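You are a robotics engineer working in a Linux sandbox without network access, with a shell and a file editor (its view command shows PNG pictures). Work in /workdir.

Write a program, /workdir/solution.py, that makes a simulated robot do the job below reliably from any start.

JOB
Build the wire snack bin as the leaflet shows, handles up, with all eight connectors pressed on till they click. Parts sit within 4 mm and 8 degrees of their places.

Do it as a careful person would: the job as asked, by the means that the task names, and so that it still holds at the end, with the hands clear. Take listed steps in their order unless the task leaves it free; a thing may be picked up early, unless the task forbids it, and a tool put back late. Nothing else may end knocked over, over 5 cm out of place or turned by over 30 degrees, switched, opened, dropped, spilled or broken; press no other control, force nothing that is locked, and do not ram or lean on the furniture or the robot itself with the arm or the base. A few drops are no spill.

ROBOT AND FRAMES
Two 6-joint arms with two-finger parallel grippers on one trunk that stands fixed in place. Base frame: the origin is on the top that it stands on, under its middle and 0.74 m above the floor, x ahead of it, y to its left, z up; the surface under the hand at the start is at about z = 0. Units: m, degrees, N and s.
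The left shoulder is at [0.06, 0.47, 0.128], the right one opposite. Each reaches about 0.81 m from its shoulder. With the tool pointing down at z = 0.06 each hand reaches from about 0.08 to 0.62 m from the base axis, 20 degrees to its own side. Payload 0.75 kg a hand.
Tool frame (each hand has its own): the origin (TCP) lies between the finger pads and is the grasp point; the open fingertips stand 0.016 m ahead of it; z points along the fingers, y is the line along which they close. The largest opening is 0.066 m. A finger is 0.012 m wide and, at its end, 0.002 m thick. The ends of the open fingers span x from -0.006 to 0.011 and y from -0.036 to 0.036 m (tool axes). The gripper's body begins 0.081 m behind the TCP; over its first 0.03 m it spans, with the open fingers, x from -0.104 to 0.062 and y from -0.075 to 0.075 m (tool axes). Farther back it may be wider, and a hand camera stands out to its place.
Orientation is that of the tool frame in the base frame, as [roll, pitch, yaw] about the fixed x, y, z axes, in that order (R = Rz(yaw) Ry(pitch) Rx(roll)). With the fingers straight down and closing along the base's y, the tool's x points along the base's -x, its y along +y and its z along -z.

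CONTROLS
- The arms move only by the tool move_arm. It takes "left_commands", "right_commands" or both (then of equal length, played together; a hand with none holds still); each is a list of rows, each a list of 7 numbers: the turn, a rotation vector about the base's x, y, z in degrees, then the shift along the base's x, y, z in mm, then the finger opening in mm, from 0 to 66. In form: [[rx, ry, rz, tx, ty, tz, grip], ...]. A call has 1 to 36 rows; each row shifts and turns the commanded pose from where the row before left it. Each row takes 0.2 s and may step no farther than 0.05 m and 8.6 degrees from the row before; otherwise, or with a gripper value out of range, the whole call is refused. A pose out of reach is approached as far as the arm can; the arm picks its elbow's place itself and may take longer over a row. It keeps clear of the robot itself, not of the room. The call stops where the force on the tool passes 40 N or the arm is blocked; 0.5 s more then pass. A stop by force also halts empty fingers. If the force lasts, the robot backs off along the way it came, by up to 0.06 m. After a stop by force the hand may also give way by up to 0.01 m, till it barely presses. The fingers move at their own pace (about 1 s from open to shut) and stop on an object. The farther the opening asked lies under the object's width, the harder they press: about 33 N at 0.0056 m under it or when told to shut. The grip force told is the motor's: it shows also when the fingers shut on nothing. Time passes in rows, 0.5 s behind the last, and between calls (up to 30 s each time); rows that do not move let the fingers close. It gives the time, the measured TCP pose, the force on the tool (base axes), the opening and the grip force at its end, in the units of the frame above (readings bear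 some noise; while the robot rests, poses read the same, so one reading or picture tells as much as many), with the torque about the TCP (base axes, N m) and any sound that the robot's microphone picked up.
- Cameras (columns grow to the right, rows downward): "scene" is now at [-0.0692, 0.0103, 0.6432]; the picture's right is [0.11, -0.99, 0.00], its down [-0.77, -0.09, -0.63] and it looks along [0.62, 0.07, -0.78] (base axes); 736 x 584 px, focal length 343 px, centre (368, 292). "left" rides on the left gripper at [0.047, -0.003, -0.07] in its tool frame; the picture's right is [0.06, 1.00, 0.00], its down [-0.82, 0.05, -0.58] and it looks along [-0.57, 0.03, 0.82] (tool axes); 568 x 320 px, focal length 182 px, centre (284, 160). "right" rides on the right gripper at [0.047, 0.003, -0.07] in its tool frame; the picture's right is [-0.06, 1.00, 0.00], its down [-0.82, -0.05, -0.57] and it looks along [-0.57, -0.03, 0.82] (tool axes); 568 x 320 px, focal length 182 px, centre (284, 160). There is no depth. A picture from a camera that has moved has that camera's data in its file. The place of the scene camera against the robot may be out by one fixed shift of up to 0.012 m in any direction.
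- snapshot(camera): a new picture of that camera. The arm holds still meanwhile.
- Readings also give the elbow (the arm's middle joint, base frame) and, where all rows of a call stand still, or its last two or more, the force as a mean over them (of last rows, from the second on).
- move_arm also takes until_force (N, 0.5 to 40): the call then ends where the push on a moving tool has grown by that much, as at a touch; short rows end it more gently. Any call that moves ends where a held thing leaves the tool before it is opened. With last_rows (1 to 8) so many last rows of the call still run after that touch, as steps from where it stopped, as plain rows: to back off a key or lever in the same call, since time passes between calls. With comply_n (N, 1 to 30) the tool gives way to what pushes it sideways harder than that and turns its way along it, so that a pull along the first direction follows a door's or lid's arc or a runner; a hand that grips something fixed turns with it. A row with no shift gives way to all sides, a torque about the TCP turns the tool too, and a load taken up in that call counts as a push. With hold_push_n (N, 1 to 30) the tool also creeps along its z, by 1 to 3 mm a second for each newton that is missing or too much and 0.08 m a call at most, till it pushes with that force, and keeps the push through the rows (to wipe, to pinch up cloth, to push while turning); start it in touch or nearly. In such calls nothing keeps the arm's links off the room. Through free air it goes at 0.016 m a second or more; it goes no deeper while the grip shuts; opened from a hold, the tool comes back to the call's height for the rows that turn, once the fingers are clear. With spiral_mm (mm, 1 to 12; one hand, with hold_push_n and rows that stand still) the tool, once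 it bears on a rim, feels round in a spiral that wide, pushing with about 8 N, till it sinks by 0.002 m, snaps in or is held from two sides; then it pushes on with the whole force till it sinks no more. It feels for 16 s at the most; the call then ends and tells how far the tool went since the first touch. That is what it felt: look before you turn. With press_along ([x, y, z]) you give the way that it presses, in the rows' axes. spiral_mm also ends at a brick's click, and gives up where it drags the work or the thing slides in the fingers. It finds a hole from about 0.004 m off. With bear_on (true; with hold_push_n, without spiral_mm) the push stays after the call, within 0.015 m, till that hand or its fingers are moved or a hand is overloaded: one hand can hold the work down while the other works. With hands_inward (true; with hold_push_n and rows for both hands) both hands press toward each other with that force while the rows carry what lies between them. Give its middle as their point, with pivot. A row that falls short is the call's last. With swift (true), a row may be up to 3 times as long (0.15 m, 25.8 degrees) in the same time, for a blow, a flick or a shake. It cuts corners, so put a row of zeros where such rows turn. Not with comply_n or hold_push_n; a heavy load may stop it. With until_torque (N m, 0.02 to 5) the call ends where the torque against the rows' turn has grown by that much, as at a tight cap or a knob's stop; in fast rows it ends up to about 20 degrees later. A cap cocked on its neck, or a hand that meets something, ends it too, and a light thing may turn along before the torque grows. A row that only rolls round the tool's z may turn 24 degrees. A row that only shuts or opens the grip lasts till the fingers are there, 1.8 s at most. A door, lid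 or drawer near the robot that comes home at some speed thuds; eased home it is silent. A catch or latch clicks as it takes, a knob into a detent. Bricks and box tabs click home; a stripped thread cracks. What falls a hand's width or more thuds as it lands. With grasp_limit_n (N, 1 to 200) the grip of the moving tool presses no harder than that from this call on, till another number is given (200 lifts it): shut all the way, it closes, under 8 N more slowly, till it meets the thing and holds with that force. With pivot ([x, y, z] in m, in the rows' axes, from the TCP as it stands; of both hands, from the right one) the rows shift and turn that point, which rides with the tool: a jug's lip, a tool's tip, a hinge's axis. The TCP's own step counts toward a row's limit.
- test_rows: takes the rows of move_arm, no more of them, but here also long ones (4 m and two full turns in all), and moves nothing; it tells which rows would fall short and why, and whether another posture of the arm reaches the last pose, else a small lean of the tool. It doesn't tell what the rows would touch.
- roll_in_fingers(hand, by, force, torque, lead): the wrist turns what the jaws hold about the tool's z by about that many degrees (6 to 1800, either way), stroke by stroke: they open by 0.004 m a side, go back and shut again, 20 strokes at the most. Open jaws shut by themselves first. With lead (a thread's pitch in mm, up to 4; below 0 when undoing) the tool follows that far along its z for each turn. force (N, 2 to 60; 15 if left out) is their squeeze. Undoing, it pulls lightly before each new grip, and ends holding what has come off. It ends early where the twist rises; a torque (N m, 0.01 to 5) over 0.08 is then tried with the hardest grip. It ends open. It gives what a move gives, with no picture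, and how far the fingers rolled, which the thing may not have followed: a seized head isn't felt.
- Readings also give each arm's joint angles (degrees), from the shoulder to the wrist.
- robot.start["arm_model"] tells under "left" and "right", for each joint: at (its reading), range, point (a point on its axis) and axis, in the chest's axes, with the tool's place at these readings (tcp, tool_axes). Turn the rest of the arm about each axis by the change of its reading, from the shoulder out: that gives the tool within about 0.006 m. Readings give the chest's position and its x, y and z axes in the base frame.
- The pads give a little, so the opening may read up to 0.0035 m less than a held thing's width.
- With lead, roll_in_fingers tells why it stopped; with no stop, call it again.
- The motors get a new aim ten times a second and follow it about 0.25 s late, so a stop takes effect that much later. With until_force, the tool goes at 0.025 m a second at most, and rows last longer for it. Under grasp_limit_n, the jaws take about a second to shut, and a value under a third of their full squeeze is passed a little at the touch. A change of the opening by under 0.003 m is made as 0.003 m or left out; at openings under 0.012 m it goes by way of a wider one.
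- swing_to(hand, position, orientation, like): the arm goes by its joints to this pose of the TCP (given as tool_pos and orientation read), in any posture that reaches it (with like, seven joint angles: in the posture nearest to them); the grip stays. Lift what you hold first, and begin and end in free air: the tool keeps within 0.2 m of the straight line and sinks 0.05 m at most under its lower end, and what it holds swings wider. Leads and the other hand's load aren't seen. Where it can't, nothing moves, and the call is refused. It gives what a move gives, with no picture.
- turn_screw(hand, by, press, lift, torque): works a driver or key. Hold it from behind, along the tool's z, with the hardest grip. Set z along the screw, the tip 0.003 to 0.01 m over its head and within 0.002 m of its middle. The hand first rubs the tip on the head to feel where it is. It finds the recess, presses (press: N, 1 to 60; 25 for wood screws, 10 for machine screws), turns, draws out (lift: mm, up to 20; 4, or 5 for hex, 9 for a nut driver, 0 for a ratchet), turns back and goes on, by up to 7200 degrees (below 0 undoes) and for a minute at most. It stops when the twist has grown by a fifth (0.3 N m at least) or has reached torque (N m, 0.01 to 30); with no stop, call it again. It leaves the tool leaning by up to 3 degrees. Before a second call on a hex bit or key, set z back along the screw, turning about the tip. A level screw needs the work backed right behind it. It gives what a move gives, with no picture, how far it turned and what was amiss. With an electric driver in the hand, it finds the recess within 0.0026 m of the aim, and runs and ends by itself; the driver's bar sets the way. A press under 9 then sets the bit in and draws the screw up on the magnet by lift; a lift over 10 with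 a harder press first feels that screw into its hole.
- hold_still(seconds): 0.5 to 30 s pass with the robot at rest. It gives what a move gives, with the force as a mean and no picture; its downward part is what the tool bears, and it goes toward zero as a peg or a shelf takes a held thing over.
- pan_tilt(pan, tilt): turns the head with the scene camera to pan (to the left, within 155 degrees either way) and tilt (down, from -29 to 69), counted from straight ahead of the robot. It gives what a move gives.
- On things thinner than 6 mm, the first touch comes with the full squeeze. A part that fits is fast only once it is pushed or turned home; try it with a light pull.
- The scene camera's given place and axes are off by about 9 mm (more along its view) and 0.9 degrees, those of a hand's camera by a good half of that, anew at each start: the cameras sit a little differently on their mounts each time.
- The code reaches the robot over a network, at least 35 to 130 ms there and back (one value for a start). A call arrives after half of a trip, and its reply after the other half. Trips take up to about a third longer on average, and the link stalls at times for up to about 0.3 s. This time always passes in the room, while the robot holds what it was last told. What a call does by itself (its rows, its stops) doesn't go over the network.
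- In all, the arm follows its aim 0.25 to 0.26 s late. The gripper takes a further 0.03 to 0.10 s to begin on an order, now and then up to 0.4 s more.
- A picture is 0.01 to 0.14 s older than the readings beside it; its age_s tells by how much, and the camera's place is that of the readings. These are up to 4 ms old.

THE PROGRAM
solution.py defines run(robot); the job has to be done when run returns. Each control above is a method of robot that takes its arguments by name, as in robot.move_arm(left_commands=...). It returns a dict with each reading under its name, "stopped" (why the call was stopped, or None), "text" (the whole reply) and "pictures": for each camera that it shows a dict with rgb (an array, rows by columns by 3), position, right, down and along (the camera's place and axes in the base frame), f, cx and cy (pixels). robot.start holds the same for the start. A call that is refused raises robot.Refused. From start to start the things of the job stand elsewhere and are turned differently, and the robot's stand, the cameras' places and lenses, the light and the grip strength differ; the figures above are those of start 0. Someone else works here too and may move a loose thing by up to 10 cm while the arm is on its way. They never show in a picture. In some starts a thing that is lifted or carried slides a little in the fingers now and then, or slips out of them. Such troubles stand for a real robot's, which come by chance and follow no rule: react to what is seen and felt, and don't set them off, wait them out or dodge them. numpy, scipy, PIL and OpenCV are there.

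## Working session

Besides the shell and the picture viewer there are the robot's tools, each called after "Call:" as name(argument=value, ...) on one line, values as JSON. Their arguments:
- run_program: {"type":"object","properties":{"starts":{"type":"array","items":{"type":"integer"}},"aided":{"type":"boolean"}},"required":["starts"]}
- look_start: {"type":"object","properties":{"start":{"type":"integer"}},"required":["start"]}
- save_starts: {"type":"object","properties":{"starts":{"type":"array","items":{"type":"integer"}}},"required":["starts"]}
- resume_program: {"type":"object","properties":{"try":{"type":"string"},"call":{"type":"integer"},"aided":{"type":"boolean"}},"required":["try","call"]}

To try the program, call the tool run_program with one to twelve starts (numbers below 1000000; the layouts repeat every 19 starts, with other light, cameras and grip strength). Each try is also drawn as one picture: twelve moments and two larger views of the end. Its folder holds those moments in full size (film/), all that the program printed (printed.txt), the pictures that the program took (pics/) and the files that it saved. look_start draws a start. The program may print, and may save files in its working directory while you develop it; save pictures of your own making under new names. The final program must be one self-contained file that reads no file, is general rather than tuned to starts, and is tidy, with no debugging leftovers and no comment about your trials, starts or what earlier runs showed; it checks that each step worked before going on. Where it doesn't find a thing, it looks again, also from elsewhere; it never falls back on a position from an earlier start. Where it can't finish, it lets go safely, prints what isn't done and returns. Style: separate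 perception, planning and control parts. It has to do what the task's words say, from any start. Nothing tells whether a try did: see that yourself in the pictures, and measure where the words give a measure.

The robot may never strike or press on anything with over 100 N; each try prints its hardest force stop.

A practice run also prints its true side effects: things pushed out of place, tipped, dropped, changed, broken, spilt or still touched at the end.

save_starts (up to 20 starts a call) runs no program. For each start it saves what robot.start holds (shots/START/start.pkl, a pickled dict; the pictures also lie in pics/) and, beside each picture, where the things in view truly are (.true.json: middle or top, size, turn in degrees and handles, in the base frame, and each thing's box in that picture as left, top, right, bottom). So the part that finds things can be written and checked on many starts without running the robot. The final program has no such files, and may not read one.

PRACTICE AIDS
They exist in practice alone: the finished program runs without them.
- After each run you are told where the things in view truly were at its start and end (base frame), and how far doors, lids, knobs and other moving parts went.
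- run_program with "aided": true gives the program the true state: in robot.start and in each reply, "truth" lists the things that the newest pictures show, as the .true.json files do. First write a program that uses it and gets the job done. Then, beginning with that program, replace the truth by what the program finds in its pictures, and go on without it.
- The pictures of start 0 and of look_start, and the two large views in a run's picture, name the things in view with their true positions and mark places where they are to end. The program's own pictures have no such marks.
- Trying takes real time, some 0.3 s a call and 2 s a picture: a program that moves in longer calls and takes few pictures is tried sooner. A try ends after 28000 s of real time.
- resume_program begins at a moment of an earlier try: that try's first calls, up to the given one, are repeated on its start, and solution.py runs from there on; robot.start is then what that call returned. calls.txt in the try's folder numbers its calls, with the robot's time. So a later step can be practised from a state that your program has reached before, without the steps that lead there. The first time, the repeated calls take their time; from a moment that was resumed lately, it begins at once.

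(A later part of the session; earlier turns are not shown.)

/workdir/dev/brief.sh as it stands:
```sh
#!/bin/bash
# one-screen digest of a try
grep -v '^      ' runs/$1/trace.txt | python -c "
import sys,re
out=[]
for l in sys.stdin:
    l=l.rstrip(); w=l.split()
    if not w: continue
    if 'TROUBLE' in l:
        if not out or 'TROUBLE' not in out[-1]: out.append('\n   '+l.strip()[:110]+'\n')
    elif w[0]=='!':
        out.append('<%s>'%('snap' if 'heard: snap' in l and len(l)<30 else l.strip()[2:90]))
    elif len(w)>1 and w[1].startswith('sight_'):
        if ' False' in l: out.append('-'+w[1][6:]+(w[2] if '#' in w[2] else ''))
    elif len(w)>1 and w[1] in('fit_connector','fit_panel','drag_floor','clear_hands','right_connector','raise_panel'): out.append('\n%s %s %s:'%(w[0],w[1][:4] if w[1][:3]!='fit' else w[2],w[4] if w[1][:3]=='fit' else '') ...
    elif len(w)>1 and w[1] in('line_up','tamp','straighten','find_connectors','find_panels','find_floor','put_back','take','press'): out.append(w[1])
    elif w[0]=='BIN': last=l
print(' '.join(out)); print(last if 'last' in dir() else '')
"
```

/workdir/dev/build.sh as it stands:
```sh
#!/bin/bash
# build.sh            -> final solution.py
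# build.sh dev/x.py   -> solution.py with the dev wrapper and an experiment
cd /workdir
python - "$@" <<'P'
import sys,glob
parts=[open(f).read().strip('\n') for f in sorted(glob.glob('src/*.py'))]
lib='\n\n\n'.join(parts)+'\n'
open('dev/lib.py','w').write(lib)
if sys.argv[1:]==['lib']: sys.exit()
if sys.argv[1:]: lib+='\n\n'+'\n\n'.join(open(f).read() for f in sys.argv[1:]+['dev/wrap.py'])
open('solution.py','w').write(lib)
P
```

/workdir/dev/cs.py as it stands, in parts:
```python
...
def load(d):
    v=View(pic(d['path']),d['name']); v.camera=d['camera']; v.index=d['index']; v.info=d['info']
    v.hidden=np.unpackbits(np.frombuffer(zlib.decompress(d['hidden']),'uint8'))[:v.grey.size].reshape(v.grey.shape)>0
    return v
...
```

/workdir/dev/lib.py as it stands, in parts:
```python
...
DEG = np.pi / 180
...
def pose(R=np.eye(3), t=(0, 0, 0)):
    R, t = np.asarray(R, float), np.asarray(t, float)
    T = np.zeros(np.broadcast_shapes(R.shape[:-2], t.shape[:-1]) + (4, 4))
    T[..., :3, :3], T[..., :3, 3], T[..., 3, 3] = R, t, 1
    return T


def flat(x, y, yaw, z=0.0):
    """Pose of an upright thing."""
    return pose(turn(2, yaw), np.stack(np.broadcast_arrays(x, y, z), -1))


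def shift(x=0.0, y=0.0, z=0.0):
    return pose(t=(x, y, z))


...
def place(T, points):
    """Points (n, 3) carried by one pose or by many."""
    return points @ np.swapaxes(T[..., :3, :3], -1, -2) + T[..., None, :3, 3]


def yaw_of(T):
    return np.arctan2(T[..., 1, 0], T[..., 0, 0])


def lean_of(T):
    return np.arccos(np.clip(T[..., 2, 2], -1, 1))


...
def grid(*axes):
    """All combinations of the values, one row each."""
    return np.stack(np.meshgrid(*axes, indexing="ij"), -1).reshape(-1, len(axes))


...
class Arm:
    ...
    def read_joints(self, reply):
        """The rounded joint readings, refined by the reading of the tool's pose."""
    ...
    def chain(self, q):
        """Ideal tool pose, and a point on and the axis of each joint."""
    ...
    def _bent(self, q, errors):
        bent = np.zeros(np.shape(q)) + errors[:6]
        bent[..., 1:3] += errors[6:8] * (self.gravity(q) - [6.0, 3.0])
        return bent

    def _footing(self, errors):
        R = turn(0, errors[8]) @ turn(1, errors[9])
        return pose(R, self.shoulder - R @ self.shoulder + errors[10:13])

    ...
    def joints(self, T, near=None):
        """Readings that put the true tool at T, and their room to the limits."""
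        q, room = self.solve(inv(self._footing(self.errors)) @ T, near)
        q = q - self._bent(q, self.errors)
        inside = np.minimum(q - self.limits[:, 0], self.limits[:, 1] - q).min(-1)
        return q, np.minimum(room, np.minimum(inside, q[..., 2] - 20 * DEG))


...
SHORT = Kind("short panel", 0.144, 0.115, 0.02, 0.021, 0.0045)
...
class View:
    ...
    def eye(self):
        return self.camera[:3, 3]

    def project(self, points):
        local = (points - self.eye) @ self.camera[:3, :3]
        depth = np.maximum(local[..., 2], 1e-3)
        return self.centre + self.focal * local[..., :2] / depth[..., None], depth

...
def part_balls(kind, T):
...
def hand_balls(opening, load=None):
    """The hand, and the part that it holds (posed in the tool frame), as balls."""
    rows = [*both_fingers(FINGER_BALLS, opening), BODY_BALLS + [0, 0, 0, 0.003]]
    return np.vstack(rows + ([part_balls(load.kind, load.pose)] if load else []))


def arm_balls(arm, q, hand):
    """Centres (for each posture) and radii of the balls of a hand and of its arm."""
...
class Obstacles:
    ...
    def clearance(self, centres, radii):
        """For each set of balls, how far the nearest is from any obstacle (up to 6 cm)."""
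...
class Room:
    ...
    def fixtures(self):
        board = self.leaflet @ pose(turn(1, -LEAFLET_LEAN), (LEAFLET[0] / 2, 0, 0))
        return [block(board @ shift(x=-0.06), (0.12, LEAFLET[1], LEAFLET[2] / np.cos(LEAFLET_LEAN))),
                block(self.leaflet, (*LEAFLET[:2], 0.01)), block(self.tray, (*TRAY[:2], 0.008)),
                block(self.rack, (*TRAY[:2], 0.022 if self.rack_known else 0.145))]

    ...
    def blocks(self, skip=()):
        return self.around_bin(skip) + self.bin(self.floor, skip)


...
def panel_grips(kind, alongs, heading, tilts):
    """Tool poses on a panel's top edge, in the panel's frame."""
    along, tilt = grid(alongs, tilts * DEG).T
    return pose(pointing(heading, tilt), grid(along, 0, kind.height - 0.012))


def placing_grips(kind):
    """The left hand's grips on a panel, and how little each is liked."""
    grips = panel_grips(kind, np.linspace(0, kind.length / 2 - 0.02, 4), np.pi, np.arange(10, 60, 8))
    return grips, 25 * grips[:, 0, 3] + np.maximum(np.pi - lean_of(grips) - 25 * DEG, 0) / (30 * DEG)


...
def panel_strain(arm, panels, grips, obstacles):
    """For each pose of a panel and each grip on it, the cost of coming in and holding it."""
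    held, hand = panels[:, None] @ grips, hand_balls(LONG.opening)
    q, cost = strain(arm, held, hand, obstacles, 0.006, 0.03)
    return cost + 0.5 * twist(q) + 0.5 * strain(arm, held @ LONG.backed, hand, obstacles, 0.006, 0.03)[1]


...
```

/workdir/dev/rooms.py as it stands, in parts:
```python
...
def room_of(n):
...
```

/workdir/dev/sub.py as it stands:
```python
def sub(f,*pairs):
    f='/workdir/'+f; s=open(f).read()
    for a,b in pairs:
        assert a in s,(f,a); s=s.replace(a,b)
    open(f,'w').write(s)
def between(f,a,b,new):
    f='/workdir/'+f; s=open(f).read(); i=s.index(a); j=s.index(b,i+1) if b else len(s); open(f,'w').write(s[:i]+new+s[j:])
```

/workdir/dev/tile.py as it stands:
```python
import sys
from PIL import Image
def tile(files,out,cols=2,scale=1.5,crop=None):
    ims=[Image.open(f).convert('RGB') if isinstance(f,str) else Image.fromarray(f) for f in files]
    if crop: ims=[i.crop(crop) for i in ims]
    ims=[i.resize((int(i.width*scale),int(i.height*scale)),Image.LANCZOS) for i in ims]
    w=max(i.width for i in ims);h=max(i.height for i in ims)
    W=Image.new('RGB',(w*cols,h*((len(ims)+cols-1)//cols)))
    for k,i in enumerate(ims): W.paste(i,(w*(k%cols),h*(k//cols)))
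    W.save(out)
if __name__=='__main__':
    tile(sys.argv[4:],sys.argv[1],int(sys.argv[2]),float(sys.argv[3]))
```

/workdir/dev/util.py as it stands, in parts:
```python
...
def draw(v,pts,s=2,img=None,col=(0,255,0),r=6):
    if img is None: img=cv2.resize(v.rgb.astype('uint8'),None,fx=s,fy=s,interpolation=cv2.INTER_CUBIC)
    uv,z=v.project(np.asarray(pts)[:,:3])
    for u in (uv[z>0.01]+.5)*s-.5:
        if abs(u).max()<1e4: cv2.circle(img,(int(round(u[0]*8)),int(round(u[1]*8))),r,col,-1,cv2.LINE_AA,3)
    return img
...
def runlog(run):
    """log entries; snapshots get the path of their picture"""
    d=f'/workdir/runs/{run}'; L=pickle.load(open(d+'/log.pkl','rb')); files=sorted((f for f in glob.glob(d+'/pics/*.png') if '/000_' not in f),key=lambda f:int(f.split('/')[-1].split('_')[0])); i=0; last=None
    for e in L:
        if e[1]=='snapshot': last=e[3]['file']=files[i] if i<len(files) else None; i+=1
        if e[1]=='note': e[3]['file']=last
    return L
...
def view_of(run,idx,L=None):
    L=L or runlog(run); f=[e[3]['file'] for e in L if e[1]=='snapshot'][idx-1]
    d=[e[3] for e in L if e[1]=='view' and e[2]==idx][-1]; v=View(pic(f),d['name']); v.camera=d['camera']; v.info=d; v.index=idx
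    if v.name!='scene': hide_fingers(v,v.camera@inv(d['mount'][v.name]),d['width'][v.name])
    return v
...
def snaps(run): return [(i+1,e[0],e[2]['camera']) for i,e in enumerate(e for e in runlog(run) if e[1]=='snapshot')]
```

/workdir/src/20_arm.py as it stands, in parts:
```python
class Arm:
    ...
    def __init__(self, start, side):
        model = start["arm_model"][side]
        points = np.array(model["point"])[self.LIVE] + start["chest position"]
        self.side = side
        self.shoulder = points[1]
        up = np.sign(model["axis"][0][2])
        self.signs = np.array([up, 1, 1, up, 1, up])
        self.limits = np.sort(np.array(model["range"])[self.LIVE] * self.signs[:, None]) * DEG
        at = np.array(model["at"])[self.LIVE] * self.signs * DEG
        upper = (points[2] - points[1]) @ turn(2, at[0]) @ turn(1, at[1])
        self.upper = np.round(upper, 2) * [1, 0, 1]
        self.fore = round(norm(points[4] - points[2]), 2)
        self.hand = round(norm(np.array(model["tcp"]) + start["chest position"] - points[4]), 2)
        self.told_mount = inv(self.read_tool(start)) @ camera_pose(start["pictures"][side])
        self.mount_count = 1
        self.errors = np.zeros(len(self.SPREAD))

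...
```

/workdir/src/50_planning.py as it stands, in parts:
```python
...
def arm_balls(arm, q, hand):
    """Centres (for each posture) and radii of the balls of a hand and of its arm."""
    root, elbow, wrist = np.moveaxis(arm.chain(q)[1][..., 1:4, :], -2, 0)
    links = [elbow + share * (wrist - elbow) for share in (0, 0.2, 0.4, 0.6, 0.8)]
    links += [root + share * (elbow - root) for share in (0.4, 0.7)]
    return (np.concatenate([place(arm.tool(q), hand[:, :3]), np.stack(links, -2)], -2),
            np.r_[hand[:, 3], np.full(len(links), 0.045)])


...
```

```bash
cd /workdir && for s in 22 23 39 44 45 48; do echo "== $s"; dev/brief.sh 014_start$s | cut -c1-210; done
```

```text
== 22
find_panels find_connectors 
41 foot 1: take line_up -floorleft#22 press tamp press -connectorleft#23 take press <snap> 
102 drag : take find_floor 
118 drag : take find_floor 
133 drag : 
133 foot 2: take line_up press tamp press -connectorleft#31 take press <snap> 
197 foot 3: take line_up press tamp press <snap> 
242 foot 0: take line_up -floorleft#37 press <snap> 
269 long 2: take take line_up -floorleft#46 
314 long 0: take take line_up -floorleft#55 
358 short 1: take take line_up 
402 short 3: take take line_up 
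449 top 1: take line_up press <snap> 
480 top 2: take line_up press <snap> 
511 top 3: take line_up press <snap> 
548 top 0: take line_up -floorleft#89 press <snap> 
582 clea :
   BIN [ 0.3 -5.8  3.4] f[-110 -75 24 y1 t0] f[-110 74 24 y-2 t0] f[110 -74 24 y0 t0] f[110 76 24 y1 t0] l[-0 75 89 y0 t0] l[0 -76 89 y0 t2] s[-110 0 78 y0 t0] s[110 1 78 y0 t0] t[-110 -78 127 y-1 t2] t[-110 74
== 23
find_panels find_connectors 
46 foot 0: take line_up press tamp press <snap> 
89 drag : take find_floor 
104 drag : 
104 foot 3: take line_up press <snap> 
132 foot 1: take line_up press <snap> 
159 foot 2: take line_up -floorleft#35 -held_connectorleft#35 press tamp press -connectorleft#36 take press tamp press -connectorleft#37 take press <snap> 
257 long 0: take take line_up -floorleft#43 
305 long 2: take take line_up -floorleft#52 straighten take 
356 short 3: take take line_up -floorleft#64 
400 drag : take find_floor 
415 short 1: take take line_up 
459 top 1: take line_up -wall press <snap> 
492 top 0: take line_up press <snap> 
525 drag : -floorleft#84 take find_floor 
540 top 2: take line_up -wall press <snap> 
573 drag : take find_floor 
588 top 3: take line_up -floorleft#95 press <snap> 
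620 clea :
   BIN [-0.1  0.   3.7] f[-110 -76 24 y0 t0] f[-111 74 24 y2 t0] f[109 75 24 y0 t0] f[110 -75 24 y1 t1] l[-0 74 89 y0 t0] l[0 -74 89 y0 t0] s[-110 -1 78 y1 t0] s[110 1 78 y0 t1] t[-109 -75 127 y-1 t0] t[-110 74
== 39
find_panels find_connectors 
44 foot 1: take line_up press <snap> 
70 drag : take find_floor 
85 drag : 
85 foot 2: take line_up -held_connectorleft#28 press <snap> 
111 foot 3: take line_up press <snap> 
138 foot 0: take line_up -floorleft#34 press tamp press take press tamp press -connectorleft#36 take press <snap> 
234 long 0: take take line_up 
277 long 2: take take line_up line_up 
339 short 1: take take line_up 
384 short 3: take take line_up 
432 top 1: take line_up -floorleft#79 press <snap> 
466 top 2: take line_up -floorleft#83 press <snap> 
497 top 3: take line_up -floorleft#87 press <snap> 
530 top 0: take line_up -floorleft#91 press <snap> 
564 clea :
   BIN [ 0.6 -6.9  2.6] f[-109 75 24 y-2 t0] f[-110 -74 24 y-1 t0] f[110 -75 24 y0 t1] f[110 74 24 y-1 t0] l[-0 75 89 y0 t0] l[0 -74 89 y0 t0] s[-109 1 78 y0 t0] s[110 -1 78 y0 t0] t[-110 -74 127 y0 t0] t[-110 
== 44
find_panels find_connectors 
41 foot 1: take line_up -floorleft#24 -held_connectorleft#24 press tamp press <snap> 
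98 drag : take find_floor -floorleft#26 
115 drag : 
115 foot 2: take line_up press <snap> 
142 foot 3: -connectorleft#31 find_connectors take line_up -held_connectorleft#37 press tamp press -connectorleft#38 take press tamp press <snap> 
231 foot 0: take line_up press tamp press <snap> 
282 long 0: take take line_up -floorleft#47 -floorleft#50 
324 long 2: take take line_up -floorleft#56 
373 short 1: take take line_up 
421 short 3: take take line_up straighten take 
474 top 1: take line_up press <snap> 
508 top 2: take line_up -floorleft#86 press <snap> 
539 top 0: take line_up -floorleft#90 press <snap> 
572 top 3: take line_up -floorleft#94 press <snap> 
604 clea : 
   TROUBLE in clear_hands a straight move leads out of reach

   BIN [ 0.2  5.8 -0.1] f[-109 76 24 y-2 t0] f[-110 -74 24 y-1 t0] f[110 -76 24 y-1 t1] f[110 73 24 y-1 t2] l[-1 -76 89 y0 t1] l[0 74 89 y0 t0] s[-110 -0 78 y0 t1] s[109 -1 78 y0 t0] t[-110 75 127 y-2 t0] t[-11
== 45
find_panels find_connectors 
41 foot 1: take line_up press tamp press <snap> 
82 drag : take find_floor 
97 drag : 
97 foot 0: take line_up press <snap> 
124 foot 2: take line_up press tamp press -connectorleft#31 take press tamp press <snap> 
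200 foot 3: take line_up -floorleft#34 press <snap> 
228 long 0: take take line_up 
271 long 2: take take line_up -floorleft#54 
315 short 1: -panel 
   TROUBLE in fetch_panel the short panel is no longer in its place
 
319 clea : find_panels find_connectors find_floor 
335 short 1: take take line_up 
380 short 3: <382 the right forearm leant on something, up to 9 N> take <385 the right forearm leant on something, up to 10 N> take line_up 
425 top 0: take line_up press <snap> 
458 top 1: take line_up -floorleft#89 press <snap> 
489 top 2: take line_up press <snap> 
523 top 3: take line_up -floorleft#97 press <snap> 
558 clea :
   BIN [ 0.5 -2.6  2.2] f[-110 -75 24 y0 t0] f[-110 76 24 y1 t0] f[110 -76 24 y-1 t0] f[111 75 24 y-2 t0] l[-0 -74 89 y0 t0] l[1 75 89 y0 t0] s[-109 2 78 y0 t0] s[110 -1 78 y0 t0] t[-110 76 127 y0 t0] t[-111 -7
== 48
find_panels find_connectors 
42 foot 2: take line_up -held_connectorleft#22 press <snap> 
73 drag : take find_floor 
88 drag : 
88 foot 1: take line_up -held_connectorleft#27 press <snap> 
116 foot 3: take line_up press <snap> 
142 foot 0: take line_up press tamp press <snap> 
184 long 2: take take line_up 
228 long 0: take take line_up -floorleft#48 straighten take 
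282 short 1: take take line_up -floorleft#60 
331 drag : take find_floor 
346 short 3: take -held_panel take line_up 
392 top 2: take line_up -floorright#73 press <snap> 
428 top 3: take line_up -floorleft#79 -wall press <snap> 
459 drag : take find_floor 
474 top 0: take line_up -floorright#83 -wall -wall line_up -floorscene#87 -wall press <snap> 
527 drag : take find_floor -floorleft#90 -floorleft#91 -floorleft#92 -floorleft#93 -floorleft#94 
   TROUBLE in find_floor the floor panel is not to be seen
 
550 clea : find_connectors find_floor 
560 top 1: take line_up -floorleft#103 press <snap> 
595 clea :
   BIN [-0.3  0.1  1.7] f[-110 -75 24 y-1 t0] f[-110 74 24 y0 t0] f[110 -74 24 y-1 t0] f[110 75 24 y0 t1] l[-0 74 89 y0 t0] l[0 -75 89 y0 t0] s[-110 -1 78 y1 t0] s[110 -0 78 y1 t0] t[-109 -76 127 y1 t0] t[-110 
```

```bash
cd /workdir && dev/build.sh lib >/dev/null; cat > /tmp/f45.py <<'E'
import sys; sys.path.insert(0,'/workdir/dev')
from util import *
import lib
L=runlog('014_start45')
for e in L:
    if e[1]=='move_arm' and 380<=e[0]<=389:
        r=e[3]; print(e[0],[k for k in e[2]],len(list(e[2].values())[0]),'R',r['right_tool_pos'],r['right_joint angles'],r['right_elbow'],r['right_ft_force'])
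b=pickle.load(open('/workdir/runs/014_start45/ck_379.pkl','rb'))
print('leaflet',b.room.leaflet[:3,3],yaw_of(b.room.leaflet)/DEG,'rack',b.room.rack[:3,3],yaw_of(b.room.rack)/DEG)
r=[e[3] for e in L if e[0]==385 and e[1]=='move_arm'][0]
q=b.right.arm.read_joints(r)
c,rad=arm_balls(b.right.arm,q,hand_balls(.03))
for i in range(len(c)-14,len(c)): print(c[i]*1000,rad[i],Obstacles(b.room.fixtures()[:1]).clearance(c[i:i+1],rad[i:i+1]))
print([t for t in r['truth']] if 'truth' in r else '')
print([ (t['name'],t['centre'],t['size'],t['yaw']) for t in pickle.load(open('/workdir/runs/014_start45/start.pkl','rb'))['truth'] if 'leaf' in t['name']])
print([e[3]['file'] for e in L if e[1]=='snapshot' and 382<=e[0]<=386])
E
python /tmp/f45.py | cut -c1-260
```

```text
380 ['right_commands'] 20 R [0.3703, -0.4692, 0.3211] [0.5, -11.3, 0.0, 84.7, -0.5, 100.0, -0.6] [0.06, -0.4701, 0.4339] [3.4, -0.5, 2.6]
381 ['left_commands'] 26 R [0.3691, -0.4696, 0.3209] [0.4, -11.4, 0.0, 84.9, -0.5, 100.1, -0.6] [0.0591, -0.47, 0.434] [2.5, 0.6, 1.3]
382 ['right_commands'] 18 R [0.3995, -0.0737, 0.1372] [64.3, 21.2, 0.0, 91.4, -53.4, 56.6, 89.1] [0.131, -0.322, 0.3861] [0.2, -0.4, 2.0]
385 ['right_commands'] 4 R [0.4316, -0.0685, 0.1191] [60.9, 25.5, 0.0, 88.3, -54.6, 52.5, 88.7] [0.1489, -0.3101, 0.3731] [-2.2, -2.8, 0.3]
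386 ['right_commands', 'until_force'] 3 R [0.4522, -0.0681, 0.1079] [58.7, 28.4, 0.0, 85.7, -54.7, 51.0, 88.0] [0.161, -0.3029, 0.3639] [-2.3, -2.9, -0.7]
387 ['right_commands'] 1 R [0.453, -0.0676, 0.106] [58.7, 28.7, 0.0, 85.6, -54.8, 50.8, 88.0] [0.162, -0.3021, 0.363] [-2.4, -3.6, -0.5]
388 ['right_commands'] 1 R [0.453, -0.0662, 0.1055] [58.7, 28.8, 0.0, 85.6, -54.9, 50.5, 88.6] [0.1619, -0.302, 0.3619] [-0.1, -1.9, 1.1]
389 ['right_commands'] 1 R [0.4529, -0.0665, 0.1047] [58.7, 28.9, 0.0, 85.5, -54.6, 50.5, 88.3] [0.1619, -0.302, 0.3619] [-2.3, -4.6, 0.2]
leaflet [0.2 0.1 0. ] 10.316939617383948 rack [ 0.51 -0.13  0.  ] 4.6540165986776
[334.77 -67.92 134.55] 0.017 0.0525880804233473
[394.76 -64.37 259.31] 0.028999999999999998 0.06
[393.55 -48.44 258.41] 0.028999999999999998 0.06
[365.96 -59.92 234.41] 0.024999999999999998 0.06
[338.8  -63.99 198.71] 0.039 0.06
[308.13 -64.85 224.38] 0.043000000000000003 0.049282265775648544
[277.47 -65.71 250.05] 0.048 0.030855674894688448
[ 149.02 -309.92  373.08] 0.045 0.06
[ 175.74 -261.95  348.9 ] 0.045 0.06
[ 202.47 -213.98  324.72] 0.045 0.06
[ 229.19 -166.01  300.54] 0.045 0.028010620069594108
[ 255.91 -118.04  276.36] 0.045 0.02151699284737106
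[  95.55 -405.91  226.03] 0.045 0.06
[ 122.28 -357.92  299.56] 0.045 0.06
[{'name': 'wire floor panel', 'centre': [0.43, 0.209, 0.008], 'size': [0.256, 0.186, 0.016], 'yaw': 5.0, 'tilt': 0, 'foot_top_z': [0.0, 0.016]}, {'name': 'long wire panel', 'centre': [0.425, 0.284, 0.089], 'size': [0.214, 0.004, 0.138], 'yaw': 5.0, 'tilt': 0, 
[('wire bin leaflet', [0.2, 0.099, 0.133], [0.42, 0.193, 0.265], 100.0)]
['/workdir/runs/014_start45/pics/419_right.png', '/workdir/runs/014_start45/pics/420_scene.png']
```

View /workdir/runs/014_start45/pics/420_scene.png

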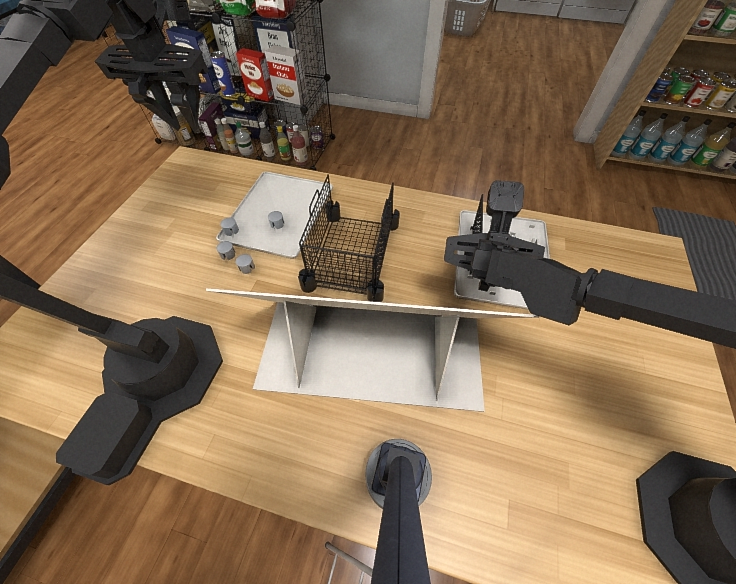

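```bash
cd /workdir && ls runs/014_start45 runs/014_start45/film; grep -n "leant" runs/*/trace.txt | cut -c1-150
```

```text
runs/014_start45:
calls.txt
ck_124.pkl
ck_200.pkl
ck_228.pkl
ck_270.pkl
ck_314.pkl
ck_335.pkl
ck_379.pkl
ck_41.pkl
ck_424.pkl
ck_457.pkl
ck_488.pkl
ck_522.pkl
ck_82.pkl
film
film.png
log.pkl
pics
printed.txt
solution.py
start.pkl
trace.txt

runs/014_start45/film:
00_0s.png
01_50s.png
02_93s.png
03_145s.png
04_217s.png
05_301s.png
06_420s.png
07_469s.png
08_531s.png
09_604s.png
10_714s.png
11_794s.png
runs/014_start45/trace.txt:389:   ! 382 the right forearm leant on something, up to 9 N
runs/014_start45/trace.txt:392:   ! 385 the right forearm leant on something, up to 10 N
runs/014_start46/trace.txt:32:   ! 26 right hand out of reach, approached as far as the arm can: row 25 (row 25: joint 6 at its end (1 is at the shoul
```

```bash
cd /workdir && cat > /tmp/f45b.py <<'E'
import sys; sys.path.insert(0,'/workdir/dev')
from util import *
L=runlog('014_start45')
b=pickle.load(open('/workdir/runs/014_start45/ck_379.pkl','rb'))
idx=[i for i,n,c in snaps('014_start45') if n==384][0]
v=view_of('014_start45',idx,L)
q=v.info['q']['right']
s=3
img=cv2.resize(v.rgb.astype('uint8'),None,fx=s,fy=s,interpolation=cv2.INTER_CUBIC)
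img=(255*(img/255.)**.7).astype('uint8')
c,rad=arm_balls(b.right.arm,q,hand_balls(.03))
uv,z=v.project(c)
for u,zz,r in list(zip(uv,z,rad))[-10:]: cv2.circle(img,np.rint((u+.5)*s).astype(int),int(s*v.focal*r/zz),(0,255,0),1)
T,half,_=b.room.fixtures()[0]
P=place(T,grid([1],[-1,1],np.linspace(-1,1,20))*half); P2=place(T,grid([1],np.linspace(-1,1,30),[1])*half)
draw(v,np.vstack([P,P2]),s,img,(255,0,0),12)
cv2.imwrite('/tmp/a.png',img[170*s:420*s,380*s:736*s,::-1])
E
python /tmp/f45b.py
```

```text
(no output)
```

View /tmp/a.png

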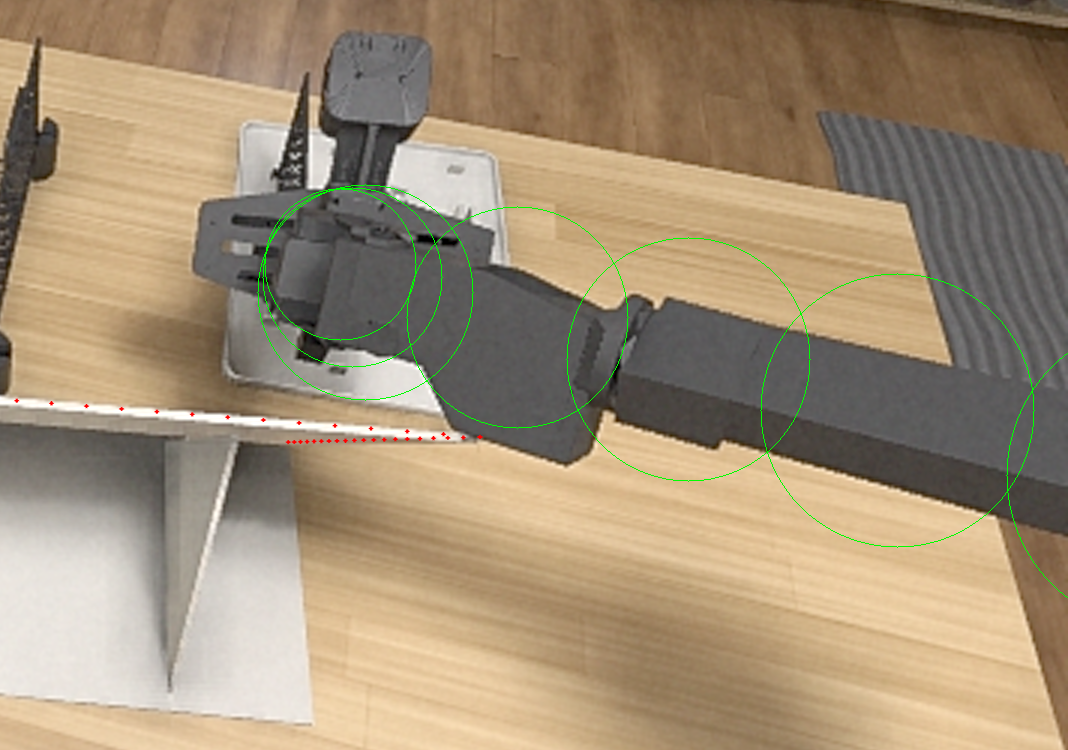

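```bash
cd /workdir && cat > /tmp/f45c.py <<'E'
import sys; sys.path.insert(0,'/workdir/dev')
from util import *
run='014_start45'
L=runlog(run)
b=pickle.load(open('/workdir/runs/014_start45/ck_379.pkl','rb'))
out=[];last=[]
for idx,n,cam in snaps(run):
    if cam!='scene': continue
    v=view_of(run,idx,L)
    for hand in b.left,b.right:
        q=v.info['q'][hand.side]
        T,pts,axes=hand.arm.chain(q+hand.arm._bent(q,hand.arm.errors))
        z=axes[3]; y=axes[4]; x=np.cross(y,z); w=place(hand.arm._footing(hand.arm.errors),pts[3][None])[0]-0.06*z
        u=v.project(w)[0]
        if not(80<u[0]<660 and 60<u[1]<500): continue
        key=np.r_[q[0],q[3]]
        if any(abs(key-k).max()<.35 for k in last): continue
        last.append(key)
        s=2
        img=cv2.resize(v.rgb.astype('uint8'),None,fx=s,fy=s,interpolation=cv2.INTER_CUBIC); img=(255*(img/255.)**.65).astype('uint8')
        for a,col in (x,(255,0,0)),(y,(0,255,0)),(z,(0,100,255)):
            draw(v,w+np.outer(np.arange(0,.071,.01),a),s,img,col,16)
            draw(v,w-np.outer(np.arange(0,.071,.01),a),s,img,col,7)
        img=np.pad(img,((200,200),(200,200),(0,0)))
        U=np.rint(u*s).astype(int)+200
        out.append(img[U[1]-170:U[1]+170,U[0]-190:U[0]+190])
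out=out[:9]; out+= [out[0]*0]*(-len(out)%3)
cv2.imwrite('/tmp/a.png',np.vstack([np.hstack(out[i:i+3]) for i in range(0,len(out),3)])[...,::-1])
E
python /tmp/f45c.py
```

```text
(no output)
```

View /tmp/a.png

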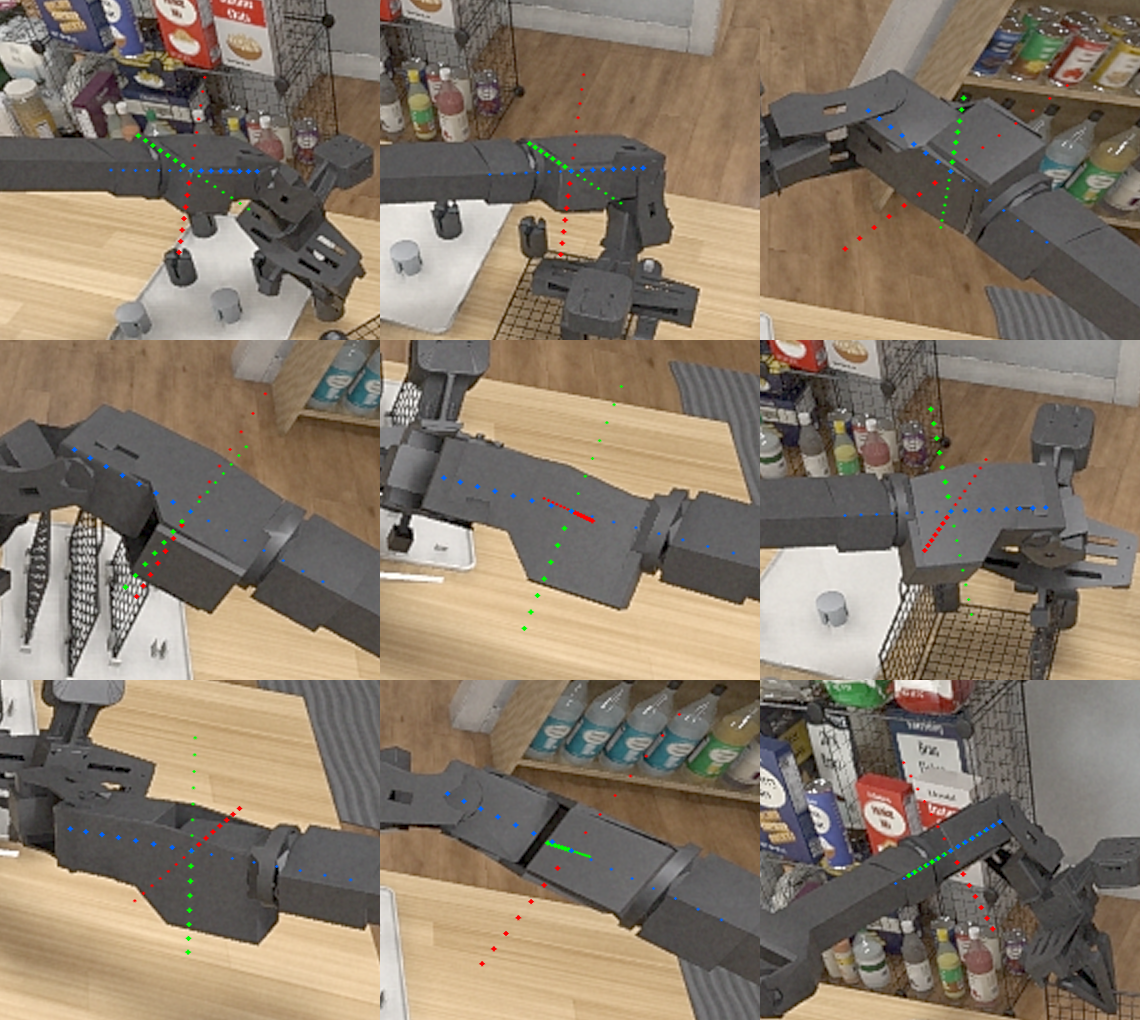

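```bash
cd /workdir && cat > /tmp/e1.py <<'E'
import sys; sys.path.insert(0,'/workdir/dev')
from sub import *
sub('src/50_planning.py',
('''    root, elbow, wrist = np.moveaxis(arm.chain(q)[1][..., 1:4, :], -2, 0)
    links = [elbow + share * (wrist - elbow) for share in (0, 0.2, 0.4, 0.6, 0.8)]
    links += [root + share * (elbow - root) for share in (0.4, 0.7)]
''','''    _, points, axes = arm.chain(q)
    root, elbow, wrist = np.moveaxis(points[..., 1:4, :], -2, 0)
    links = [elbow + share * (wrist - elbow) for share in (0, 0.2, 0.4, 0.6, 0.8)]
    links += [root + share * (elbow - root) for share in (0.4, 0.7)]
    links.append(wrist - 0.068 * axes[..., 3, :] + arm.housing * axes[..., 4, :])
'''))
sub('src/20_arm.py',
('''        self.side = side
''','''        self.side = side
        self.housing = 0.032 if side == "right" else -0.032  # of the wrist's motor, beside the forearm
'''))
E
python /tmp/e1.py; dev/build.sh lib >/dev/null; cat > /tmp/f45.py <<'E'
import sys; sys.path.insert(0,'/workdir/dev')
from util import *
L=runlog('014_start45')
b=pickle.load(open('/workdir/runs/014_start45/ck_379.pkl','rb')); b.right.arm.housing=.032
for n in 382,385,386,389:
    r=[e[3] for e in L if e[0]==n and e[1]=='move_arm'][0]
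    q=b.right.arm.read_joints(r)
    c,rad=arm_balls(b.right.arm,q,hand_balls(.03))
    print(n,Obstacles(b.room.fixtures()[:1]).clearance(c,rad)*1000)
# all runs: least clearance to leaflet at call ends
for run in ['014_start%d'%s for s in (22,23,39,44,45,48)]:
    f=sorted(glob.glob(f'/workdir/runs/{run}/ck_*.pkl'))[-1]; b=pickle.load(open(f,'rb')); o=[]
    for h,sg in (b.left,-1),(b.right,1):
        h.arm.housing=.032*sg
        es=[e for e in runlog(run) if e[1]=='move_arm' and h.side+'_commands' in e[2]]
        q=np.array([h.arm.read_joints(e[3]) for e in es]); c,rad=arm_balls(h.arm,q,hand_balls(.03))
        cl=Obstacles(b.room.fixtures()[:1],table=False).clearance(c,rad)*1000
        o.append((h.side,round(cl.min(),1),es[cl.argmin()][0]))
    print(run,o)
E
python /tmp/f45.py | cut -c1-260
```

```text
382 -23.559988797472034
385 -9.383682650304099
386 1.31557297328707
389 0.8277801227400405
014_start22 [('left', np.float64(25.2), 223), ('right', np.float64(-11.5), 360)]
014_start23 [('left', np.float64(9.8), 158), ('right', np.float64(-19.5), 417)]
014_start39 [('left', np.float64(8.5), 406), ('right', np.float64(23.9), 279)]
014_start44 [('left', np.float64(12.2), 212), ('right', np.float64(-9.1), 375)]
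014_start45 [('left', np.float64(26.0), 94), ('right', np.float64(-23.4), 382)]
014_start48 [('left', np.float64(13.8), 539), ('right', np.float64(36.1), 208)]
```

```bash
cd /workdir && sed -i 's/self.housing = 0.032 if side == "right" else -0.032/self.housing = 0.03 if side == "right" else -0.03/' src/20_arm.py && dev/build.sh lib >/dev/null; cat dev/t_plan.py; time python dev/t_plan.py 2>&1 | cut -c1-230
```

```text
import sys; sys.path.insert(0,'/workdir/dev')
from rooms import *
tl=lambda T:round(180-lean_of(T)/DEG)
LIM=float(sys.argv[1])
for n in map(int,sys.argv[2:]) if sys.argv[2:] else range(19):
    R,A,B=room_of(n%19); rng=np.random.default_rng(n)
    if n>=19:
        for X in A,B: X.errors=rng.normal(size=len(X.SPREAD))*X.SPREAD
        for k in 'leaflet','tray','rack': setattr(R,k,nudged(getattr(R,k),np.r_[0,0,rng.normal()*DEG,rng.normal(size=2)*.004,0]))
    R.rack_known=True; other=arm_balls(B,PARKED,hand_balls(.066)); o=[]; t0=time.time(); sited=False; failed=0
    def drag():
        for i in range(3):
            p=plan_drag(A,R,other)
            if not p: o.append('nodrag'); break
            o.append('DRAG(%s t%d %s)'%(p[0].kind.name[:4],tl(p[1]),np.round(g6(R.floor,p[2][-1])[2:5]).astype(int))); R.floor=p[2][-1]
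            if due().min()<LIM and R.fitted(LONG): break
    def due():
        s=R.bare_seats(); s=[x for x in s if x[0] is s[0][0]]
        return fitting_costs(A,R.floor[None],R,s)[:,0]
    for it in range(16):
        if not R.bare_seats(): break
        if R.built and (not sited or due().min()>LIM or failed): drag(); sited=True
        c=due(); kind,i=R.bare_seats()[c.argmin()]; parts=[p for p in R.loose if p.kind is kind]
        if kind.slots: p=plan_connector(A,parts,R.floor@seat_of(kind,i),R,other); part=p and p[0]; t=p and tl(p[1])
        else: p=plan_panel(B,A,parts,R.floor@seat_of(kind,i),R); part=p and p.part; t=p and tl(p.grips['left'])
        failed=not p; o.append('%s%d:%.1f/%s'%(kind.name[0],i,c.min(),t))
        if p: R.loose.remove(part); R.built[kind,i]=Part(kind,seat_of(kind,i))
    print(n,n%19,*o,'LEFT' if R.bare_seats() else '','%.0fs'%(time.time()-t0),flush=True)
Traceback (most recent call last):
  File "/workdir/dev/t_plan.py", line 4, in <module>
    LIM=float(sys.argv[1])
              ~~~~~~~~^^^
IndexError: list index out of range
real	0m0.484s
user	0m0.614s
sys	0m0.052s
```

```bash
cd /workdir && (OMP_NUM_THREADS=1 python dev/t_plan.py 3.6 $(seq 19 28) > /tmp/p1.txt 2>&1 & OMP_NUM_THREADS=1 python dev/t_plan.py 3.6 $(seq 29 37) > /tmp/p2.txt 2>&1; wait); cat /tmp/p1.txt /tmp/p2.txt | sed -E 's/DRAG\([^)]*\)/D/g; s/[ft][0-9]:[0-2]\.[0-9]\/[0-9]+ //g' | cut -c1-200
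```

```text
19 0 D nodrag l2:0.0/18 l0:0.1/26 s1:0.0/18 s3:0.0/26  8s
20 1 D nodrag l0:0.0/18 l2:0.0/26 s3:0.0/18 s1:0.0/26  8s
21 2 D nodrag l0:0.0/26 l2:0.0/34 s1:0.0/26 s3:0.0/26  8s
22 3 D nodrag l0:0.0/34 l2:0.0/34 s1:0.0/26 s3:0.0/34  7s
23 4 D D D l0:0.0/42 l2:0.8/50 s3:0.0/26 D s1:0.0/None nodrag s1:0.0/None nodrag s1:0.0/None nodrag s1:0.0/None nodrag s1:0.0/None nodrag s1:0.0/None nodrag s1:0.0/None nodrag s1:0.0/None nodrag s1:0.
24 5 D nodrag l0:0.0/18 l2:0.3/34 s1:0.0/26 s3:0.0/26  7s
25 6 D nodrag l0:0.0/26 l2:0.0/42 s1:0.0/34 s3:0.0/None nodrag s3:0.0/None nodrag s3:0.0/None nodrag s3:0.0/None nodrag s3:0.0/None nodrag s3:0.0/None nodrag s3:0.0/None nodrag s3:0.0/None nodrag s3:0
26 7 D nodrag l0:0.0/18 l2:0.0/42 s1:0.0/18 s3:0.0/None nodrag s3:0.0/None nodrag s3:0.0/None nodrag s3:0.0/None nodrag s3:0.0/None nodrag s3:0.0/None nodrag s3:0.0/None nodrag s3:0.0/None nodrag s3:0
27 8 D nodrag l2:0.0/18 l0:0.4/34 s3:0.0/18 s1:0.2/34  8s
28 9 D nodrag l0:0.0/18 l2:0.0/34 s1:0.0/26 s3:0.0/34  8s
29 10 D nodrag l0:0.0/18 l2:0.7/42 s3:0.0/26 D s1:0.1/26 D D  9s
30 11 D nodrag l0:0.0/18 l2:0.0/26 s1:0.0/18 s3:0.0/34  8s
31 12 D nodrag l0:0.0/18 l2:0.0/18 s1:0.0/18 s3:0.0/26  8s
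32 13 D nodrag l0:0.0/18 l2:0.0/34 s1:0.0/18 s3:0.0/None nodrag s3:0.0/None nodrag s3:0.0/None nodrag s3:0.0/None nodrag s3:0.0/None nodrag s3:0.0/None nodrag s3:0.0/None nodrag s3:0.0/None nodrag s3:
33 14 D nodrag l0:0.0/34 l2:0.0/34 s3:0.0/34 s1:0.1/34  7s
34 15 D nodrag l2:0.0/18 l0:1.8/34 s3:0.0/18 s1:0.0/26 t1:3.5/28  7s
35 16 D nodrag l0:0.0/18 l2:0.0/26 s1:0.0/26 s3:0.0/34  8s
36 17 D nodrag l0:0.0/18 l2:0.0/26 s1:0.0/26 s3:0.0/26  8s
37 18 D nodrag l0:0.0/18 l2:0.1/26 s1:0.0/26 s3:0.0/26  8s
```

```bash
cd /workdir && cat > /tmp/g.py <<'E'
import sys; sys.path.insert(0,'/workdir/dev')
from rooms import *
for n in 4,6,7,13,10,15:
    R,A,B=room_of(n); R.rack_known=True
    part=max([p for p in R.loose if p.kind is SHORT],key=lambda p:p.pose[1,3]); R.loose=[p for p in R.loose if p.kind.slots]
    print(n,part.pose[:3,3],round(yaw_of(part.pose)/DEG),'leaf',R.leaflet[:2,3],round(yaw_of(R.leaflet)/DEG))
    P=part.pose if part.pose[0,0]>0 else part.pose@flat(0,0,np.pi)
    for along in .014-.072,-.035:
        g=panel_grips(SHORT,[along],0,np.arange(-2.5,66,7.5)); o=[]
        for nm,T in ('held',P@g),('back',P@g@SHORT.backed),('up',shift(z=.05)@P@g):
            q,room=B.joints(T); c=Obstacles(R.blocks()).clearance(*arm_balls(B,q,hand_balls(.03)))
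            o.append(nm+' '+' '.join('%3.0f'%(x*1000) if r>3*DEG else '  .' for x,r in zip(c,room)))
        print('  ',along,' | '.join(o))
E
python /tmp/g.py
```

```text
4 [ 0.54 -0.23  0.  ] -173 leaf [ 0.25 -0.08] 2
   -0.057999999999999996 held  60  60  60  60  60  59  34  14   3  -3 | back  60  60  60  60  60  53  20 -10 -21 -31 | up  60  60  60  60  60  60  53  30  14   6
   -0.035 held  60  60  60  60  60  60  52  31  18  11 | back  60  60  60  60  60  60  35   5 -13 -16 | up  60  60  60  60  60  60  60  49  31  21
6 [ 0.47 -0.14  0.  ] 176 leaf [0.18 0.02] 6
   -0.057999999999999996 held  60  60  60  60  60  54  32  13  -4 -18 | back  60  60  60  60  60  49  19  -9 -33 -54 | up  60  60  60  60  60  60  51  31  14  -1
   -0.035 held  60  60  60  60  60  60  49  30  13  -1 | back  60  60  60  60  60  60  34   7 -17 -37 | up  60  60  60  60  60  60  60  48  30  15
7 [ 0.51 -0.06  0.  ] -175 leaf [0.2 0.1] 10
   -0.057999999999999996 held  60  60  60  60  60  42  20   3  -8 -11 | back   .  60  60  60  60  38  10 -13 -17 -44 | up   .  60  60  60  60  60  40  20   6  -3
   -0.035 held   .  60  60  60  60  59  37  19   5  -3 | back   .   .  60  60  60  52  23  -2 -15 -24 | up   .   .  60  60  60  60  57  37  20   9
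13 [ 0.5  -0.14  0.  ] -173 leaf [0.18 0.  ] 5
   -0.057999999999999996 held  60  60  60  60  60  60  52  33  21  11 | back  60  60  60  60  60  60  36  11  -4 -15 | up  60  60  60  60  60  60  60  50  35  24
   -0.035 held  60  60  60  60  60  60  60  50  36  26 | back  60  60  60  60  60  60  52  27   8  -3 | up  60  60  60  60  60  60  60  60  51  39
10 [ 0.57 -0.26  0.  ] 156 leaf [ 0.21 -0.09] -15
   -0.057999999999999996 held  60  60  60  60  60  60  60  60  60  58 | back  60  60  60  60  60  60  60  60  60  40 | up  60  60  60  60  60  60  60  60  60  60
   -0.035 held  60  60  60  60  60  60  60  60  60  56 | back  60  60  60  60  60  60  60  60  60  57 | up  60  60  60  60  60  60  60  60  60  60
15 [ 0.51 -0.15  0.  ] 166 leaf [0.18 0.14] -7
   -0.057999999999999996 held  60  60  60  60  60  60  60  60  60  58 | back  60  60  60  60  60  60  60  60  59  29 | up  60  60  60  60  60  60  60  60  60  60
   -0.035 held  60  60  60  60  60  60  60  60  60  56 | back  60  60  60  60  60  60  60  60  60  49 | up  60  60  60  60  60  60  60  60  60  60
```

```bash
cd /workdir && cat > /tmp/g.py <<'E'
import sys; sys.path.insert(0,'/workdir/dev')
from rooms import *
kind=SHORT
gives = panel_grips(kind, [0.014 - kind.length / 2], 0, np.arange(20, 66, 7.5))
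takes, dislike = placing_grips(kind); hand=hand_balls(.03)
apart = np.array([np.minimum(*(Obstacles([], (place(give, hand[:, :3]), hand[:, 3]), False).clearance(place(T, hand[:, :3]), hand[:, 3]) for T in (takes, takes @ kind.backed))) for give in gives])
print(np.round(takes[:,0,3]*1000).astype(int)); print(np.round(180-lean_of(takes)/DEG).astype(int))
for t,a in zip(np.arange(20,66,7.5),apart): print(t,np.round(a*1000).astype(int))
E
python /tmp/g.py
```

```text
[ 0  0  0  0  0  0  0 17 17 17 17 17 17 17 35 35 35 35 35 35 35 52 52 52 52 52 52 52]
[10 18 26 34 42 50 58 10 18 26 34 42 50 58 10 18 26 34 42 50 58 10 18 26 34 42 50 58]
20.0 [-45 -36 -54 -40 -20  -1  18 -38 -54 -43 -23  -3  16  35 -48 -45 -25  -6  14  33  52 -43 -27  -8  12  31  51  60]
27.5 [-38 -52 -42 -22  -2  17  35 -45 -43 -25  -5  15  34  52 -40 -26  -7  12  32  52  60 -25  -9  10  30  50  60  60]
35.0 [-44 -41 -23  -4  16  34  33 -38 -25  -6  14  33  51  50 -24  -8  11  31  51  60  60  -7  10  29  48  60  60  60]
42.5 [-38 -24  -5  15  34  32  32 -23  -7  12  32  51  50  49  -7  11  30  49  60  60  60  10  28  47  60  60  60  60]
50.0 [-23  -6  13  33  33  31  30  -6  11  31  50  50  49  48  11  29  48  60  60  60  60  28  46  60  60  60  60  60]
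57.5 [-7 12 31 33 32 30 29 11 29 49 51 49 48 47 28 46 60 60 60 60 60 45 60 60 60 60 60 60]
65.0 [10 29 35 33 31 30 29 27 46 52 50 48 47 46 45 60 60 60 60 60 60 60 60 60 60 60 60 60]
```

```bash
cd /workdir && cat > /tmp/g.py <<'E'
import sys; sys.path.insert(0,'/workdir/dev')
from rooms import *
kind=SHORT
for n in 4,7,13:
    R,A,B=room_of(n); R.rack_known=True
    part=max([p for p in R.loose if p.kind is SHORT],key=lambda p:p.pose[1,3]); R.loose=[p for p in R.loose if p.kind.slots]
    gives = panel_grips(kind, [0.014 - kind.length / 2], 0, np.arange(20, 66, 7.5)); takes, dislike = placing_grips(kind)
    ev=Obstacles(R.blocks())
    x, y, yaw, z = grid([0.3,0.36, 0.42, 0.48], [-0.2,-.14,-0.08, -0.02, 0.04, 0.1], np.arange(45, 136, 15) * DEG,[0.13,0.17, 0.21]).T
    st=flat(x,y,yaw,z); b=part_balls(kind,np.eye(4)); ok=ev.clearance(place(st,b[:,:3]),b[:,3])>.025
    G=panel_strain(B,st,gives,ev); Tk=panel_strain(A,st,takes,ev)
    print(n,'pick',panel_strain(B,part.pose@kind.turns,gives,ev).min(0))
    hand=hand_balls(.03)
    apart = np.array([np.minimum(*(Obstacles([], (place(give, hand[:, :3]), hand[:, 3]), False).clearance(place(T, hand[:, :3]), hand[:, 3]) for T in (takes, takes @ kind.backed))) for give in gives])
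    tot=G[:,:,None]+Tk[:,None]+np.where(apart<.015,np.inf,0)+np.where(ok,0,np.inf)[:,None,None]
    for g in range(4):
        s,t=np.unravel_index(tot[:,g].argmin(),tot[:,g].shape); print('  give',20+7.5*g,tot[s,g,t].round(1),'st',x[s],y[s],yaw[s]/DEG,z[s],'take',takes[t,0,3].round(3),round(180-lean_of(takes[t])/DEG),'feasible takes',np.isfinite(tot[:,g]).any(0).astype(int).reshape(4,7).sum(1))
E
python /tmp/g.py
```

```text
4 pick [0.05 0.08 0.12 0.61  inf  inf  inf]
  give 20.0 0.1 st 0.3 -0.14 105.0 0.17 take 0.052 42 feasible takes [1 2 2 3]
  give 27.5 0.1 st 0.3 -0.08 105.0 0.17 take 0.052 34 feasible takes [2 2 3 4]
  give 35.0 0.1 st 0.3 0.1 75.0 0.17 take 0.052 26 feasible takes [3 3 4 5]
  give 42.5 0.1 st 0.3 0.1 75.0 0.17 take 0.052 18 feasible takes [3 4 5 6]
7 pick [0.07 0.1  0.14 1.17  inf  inf  inf]
  give 20.0 0.1 st 0.3 -0.14 105.0 0.17 take 0.052 42 feasible takes [1 2 2 3]
  give 27.5 0.1 st 0.3 -0.02 119.99999999999999 0.13 take 0.052 34 feasible takes [2 2 3 4]
  give 35.0 0.1 st 0.3 0.1 75.0 0.17 take 0.052 26 feasible takes [3 3 4 5]
  give 42.5 0.1 st 0.3 0.1 75.0 0.17 take 0.052 18 feasible takes [3 4 5 6]
13 pick [0.06 0.1  0.14 0.19 0.82  inf  inf]
  give 20.0 0.1 st 0.3 -0.14 105.0 0.17 take 0.052 42 feasible takes [1 2 2 3]
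  give 27.5 0.1 st 0.3 -0.02 119.99999999999999 0.13 take 0.052 34 feasible takes [2 2 3 4]
  give 35.0 0.1 st 0.3 0.04 59.99999999999999 0.13 take 0.052 26 feasible takes [3 3 4 5]
  give 42.5 0.1 st 0.3 0.1 75.0 0.17 take 0.052 18 feasible takes [3 4 5 6]
```

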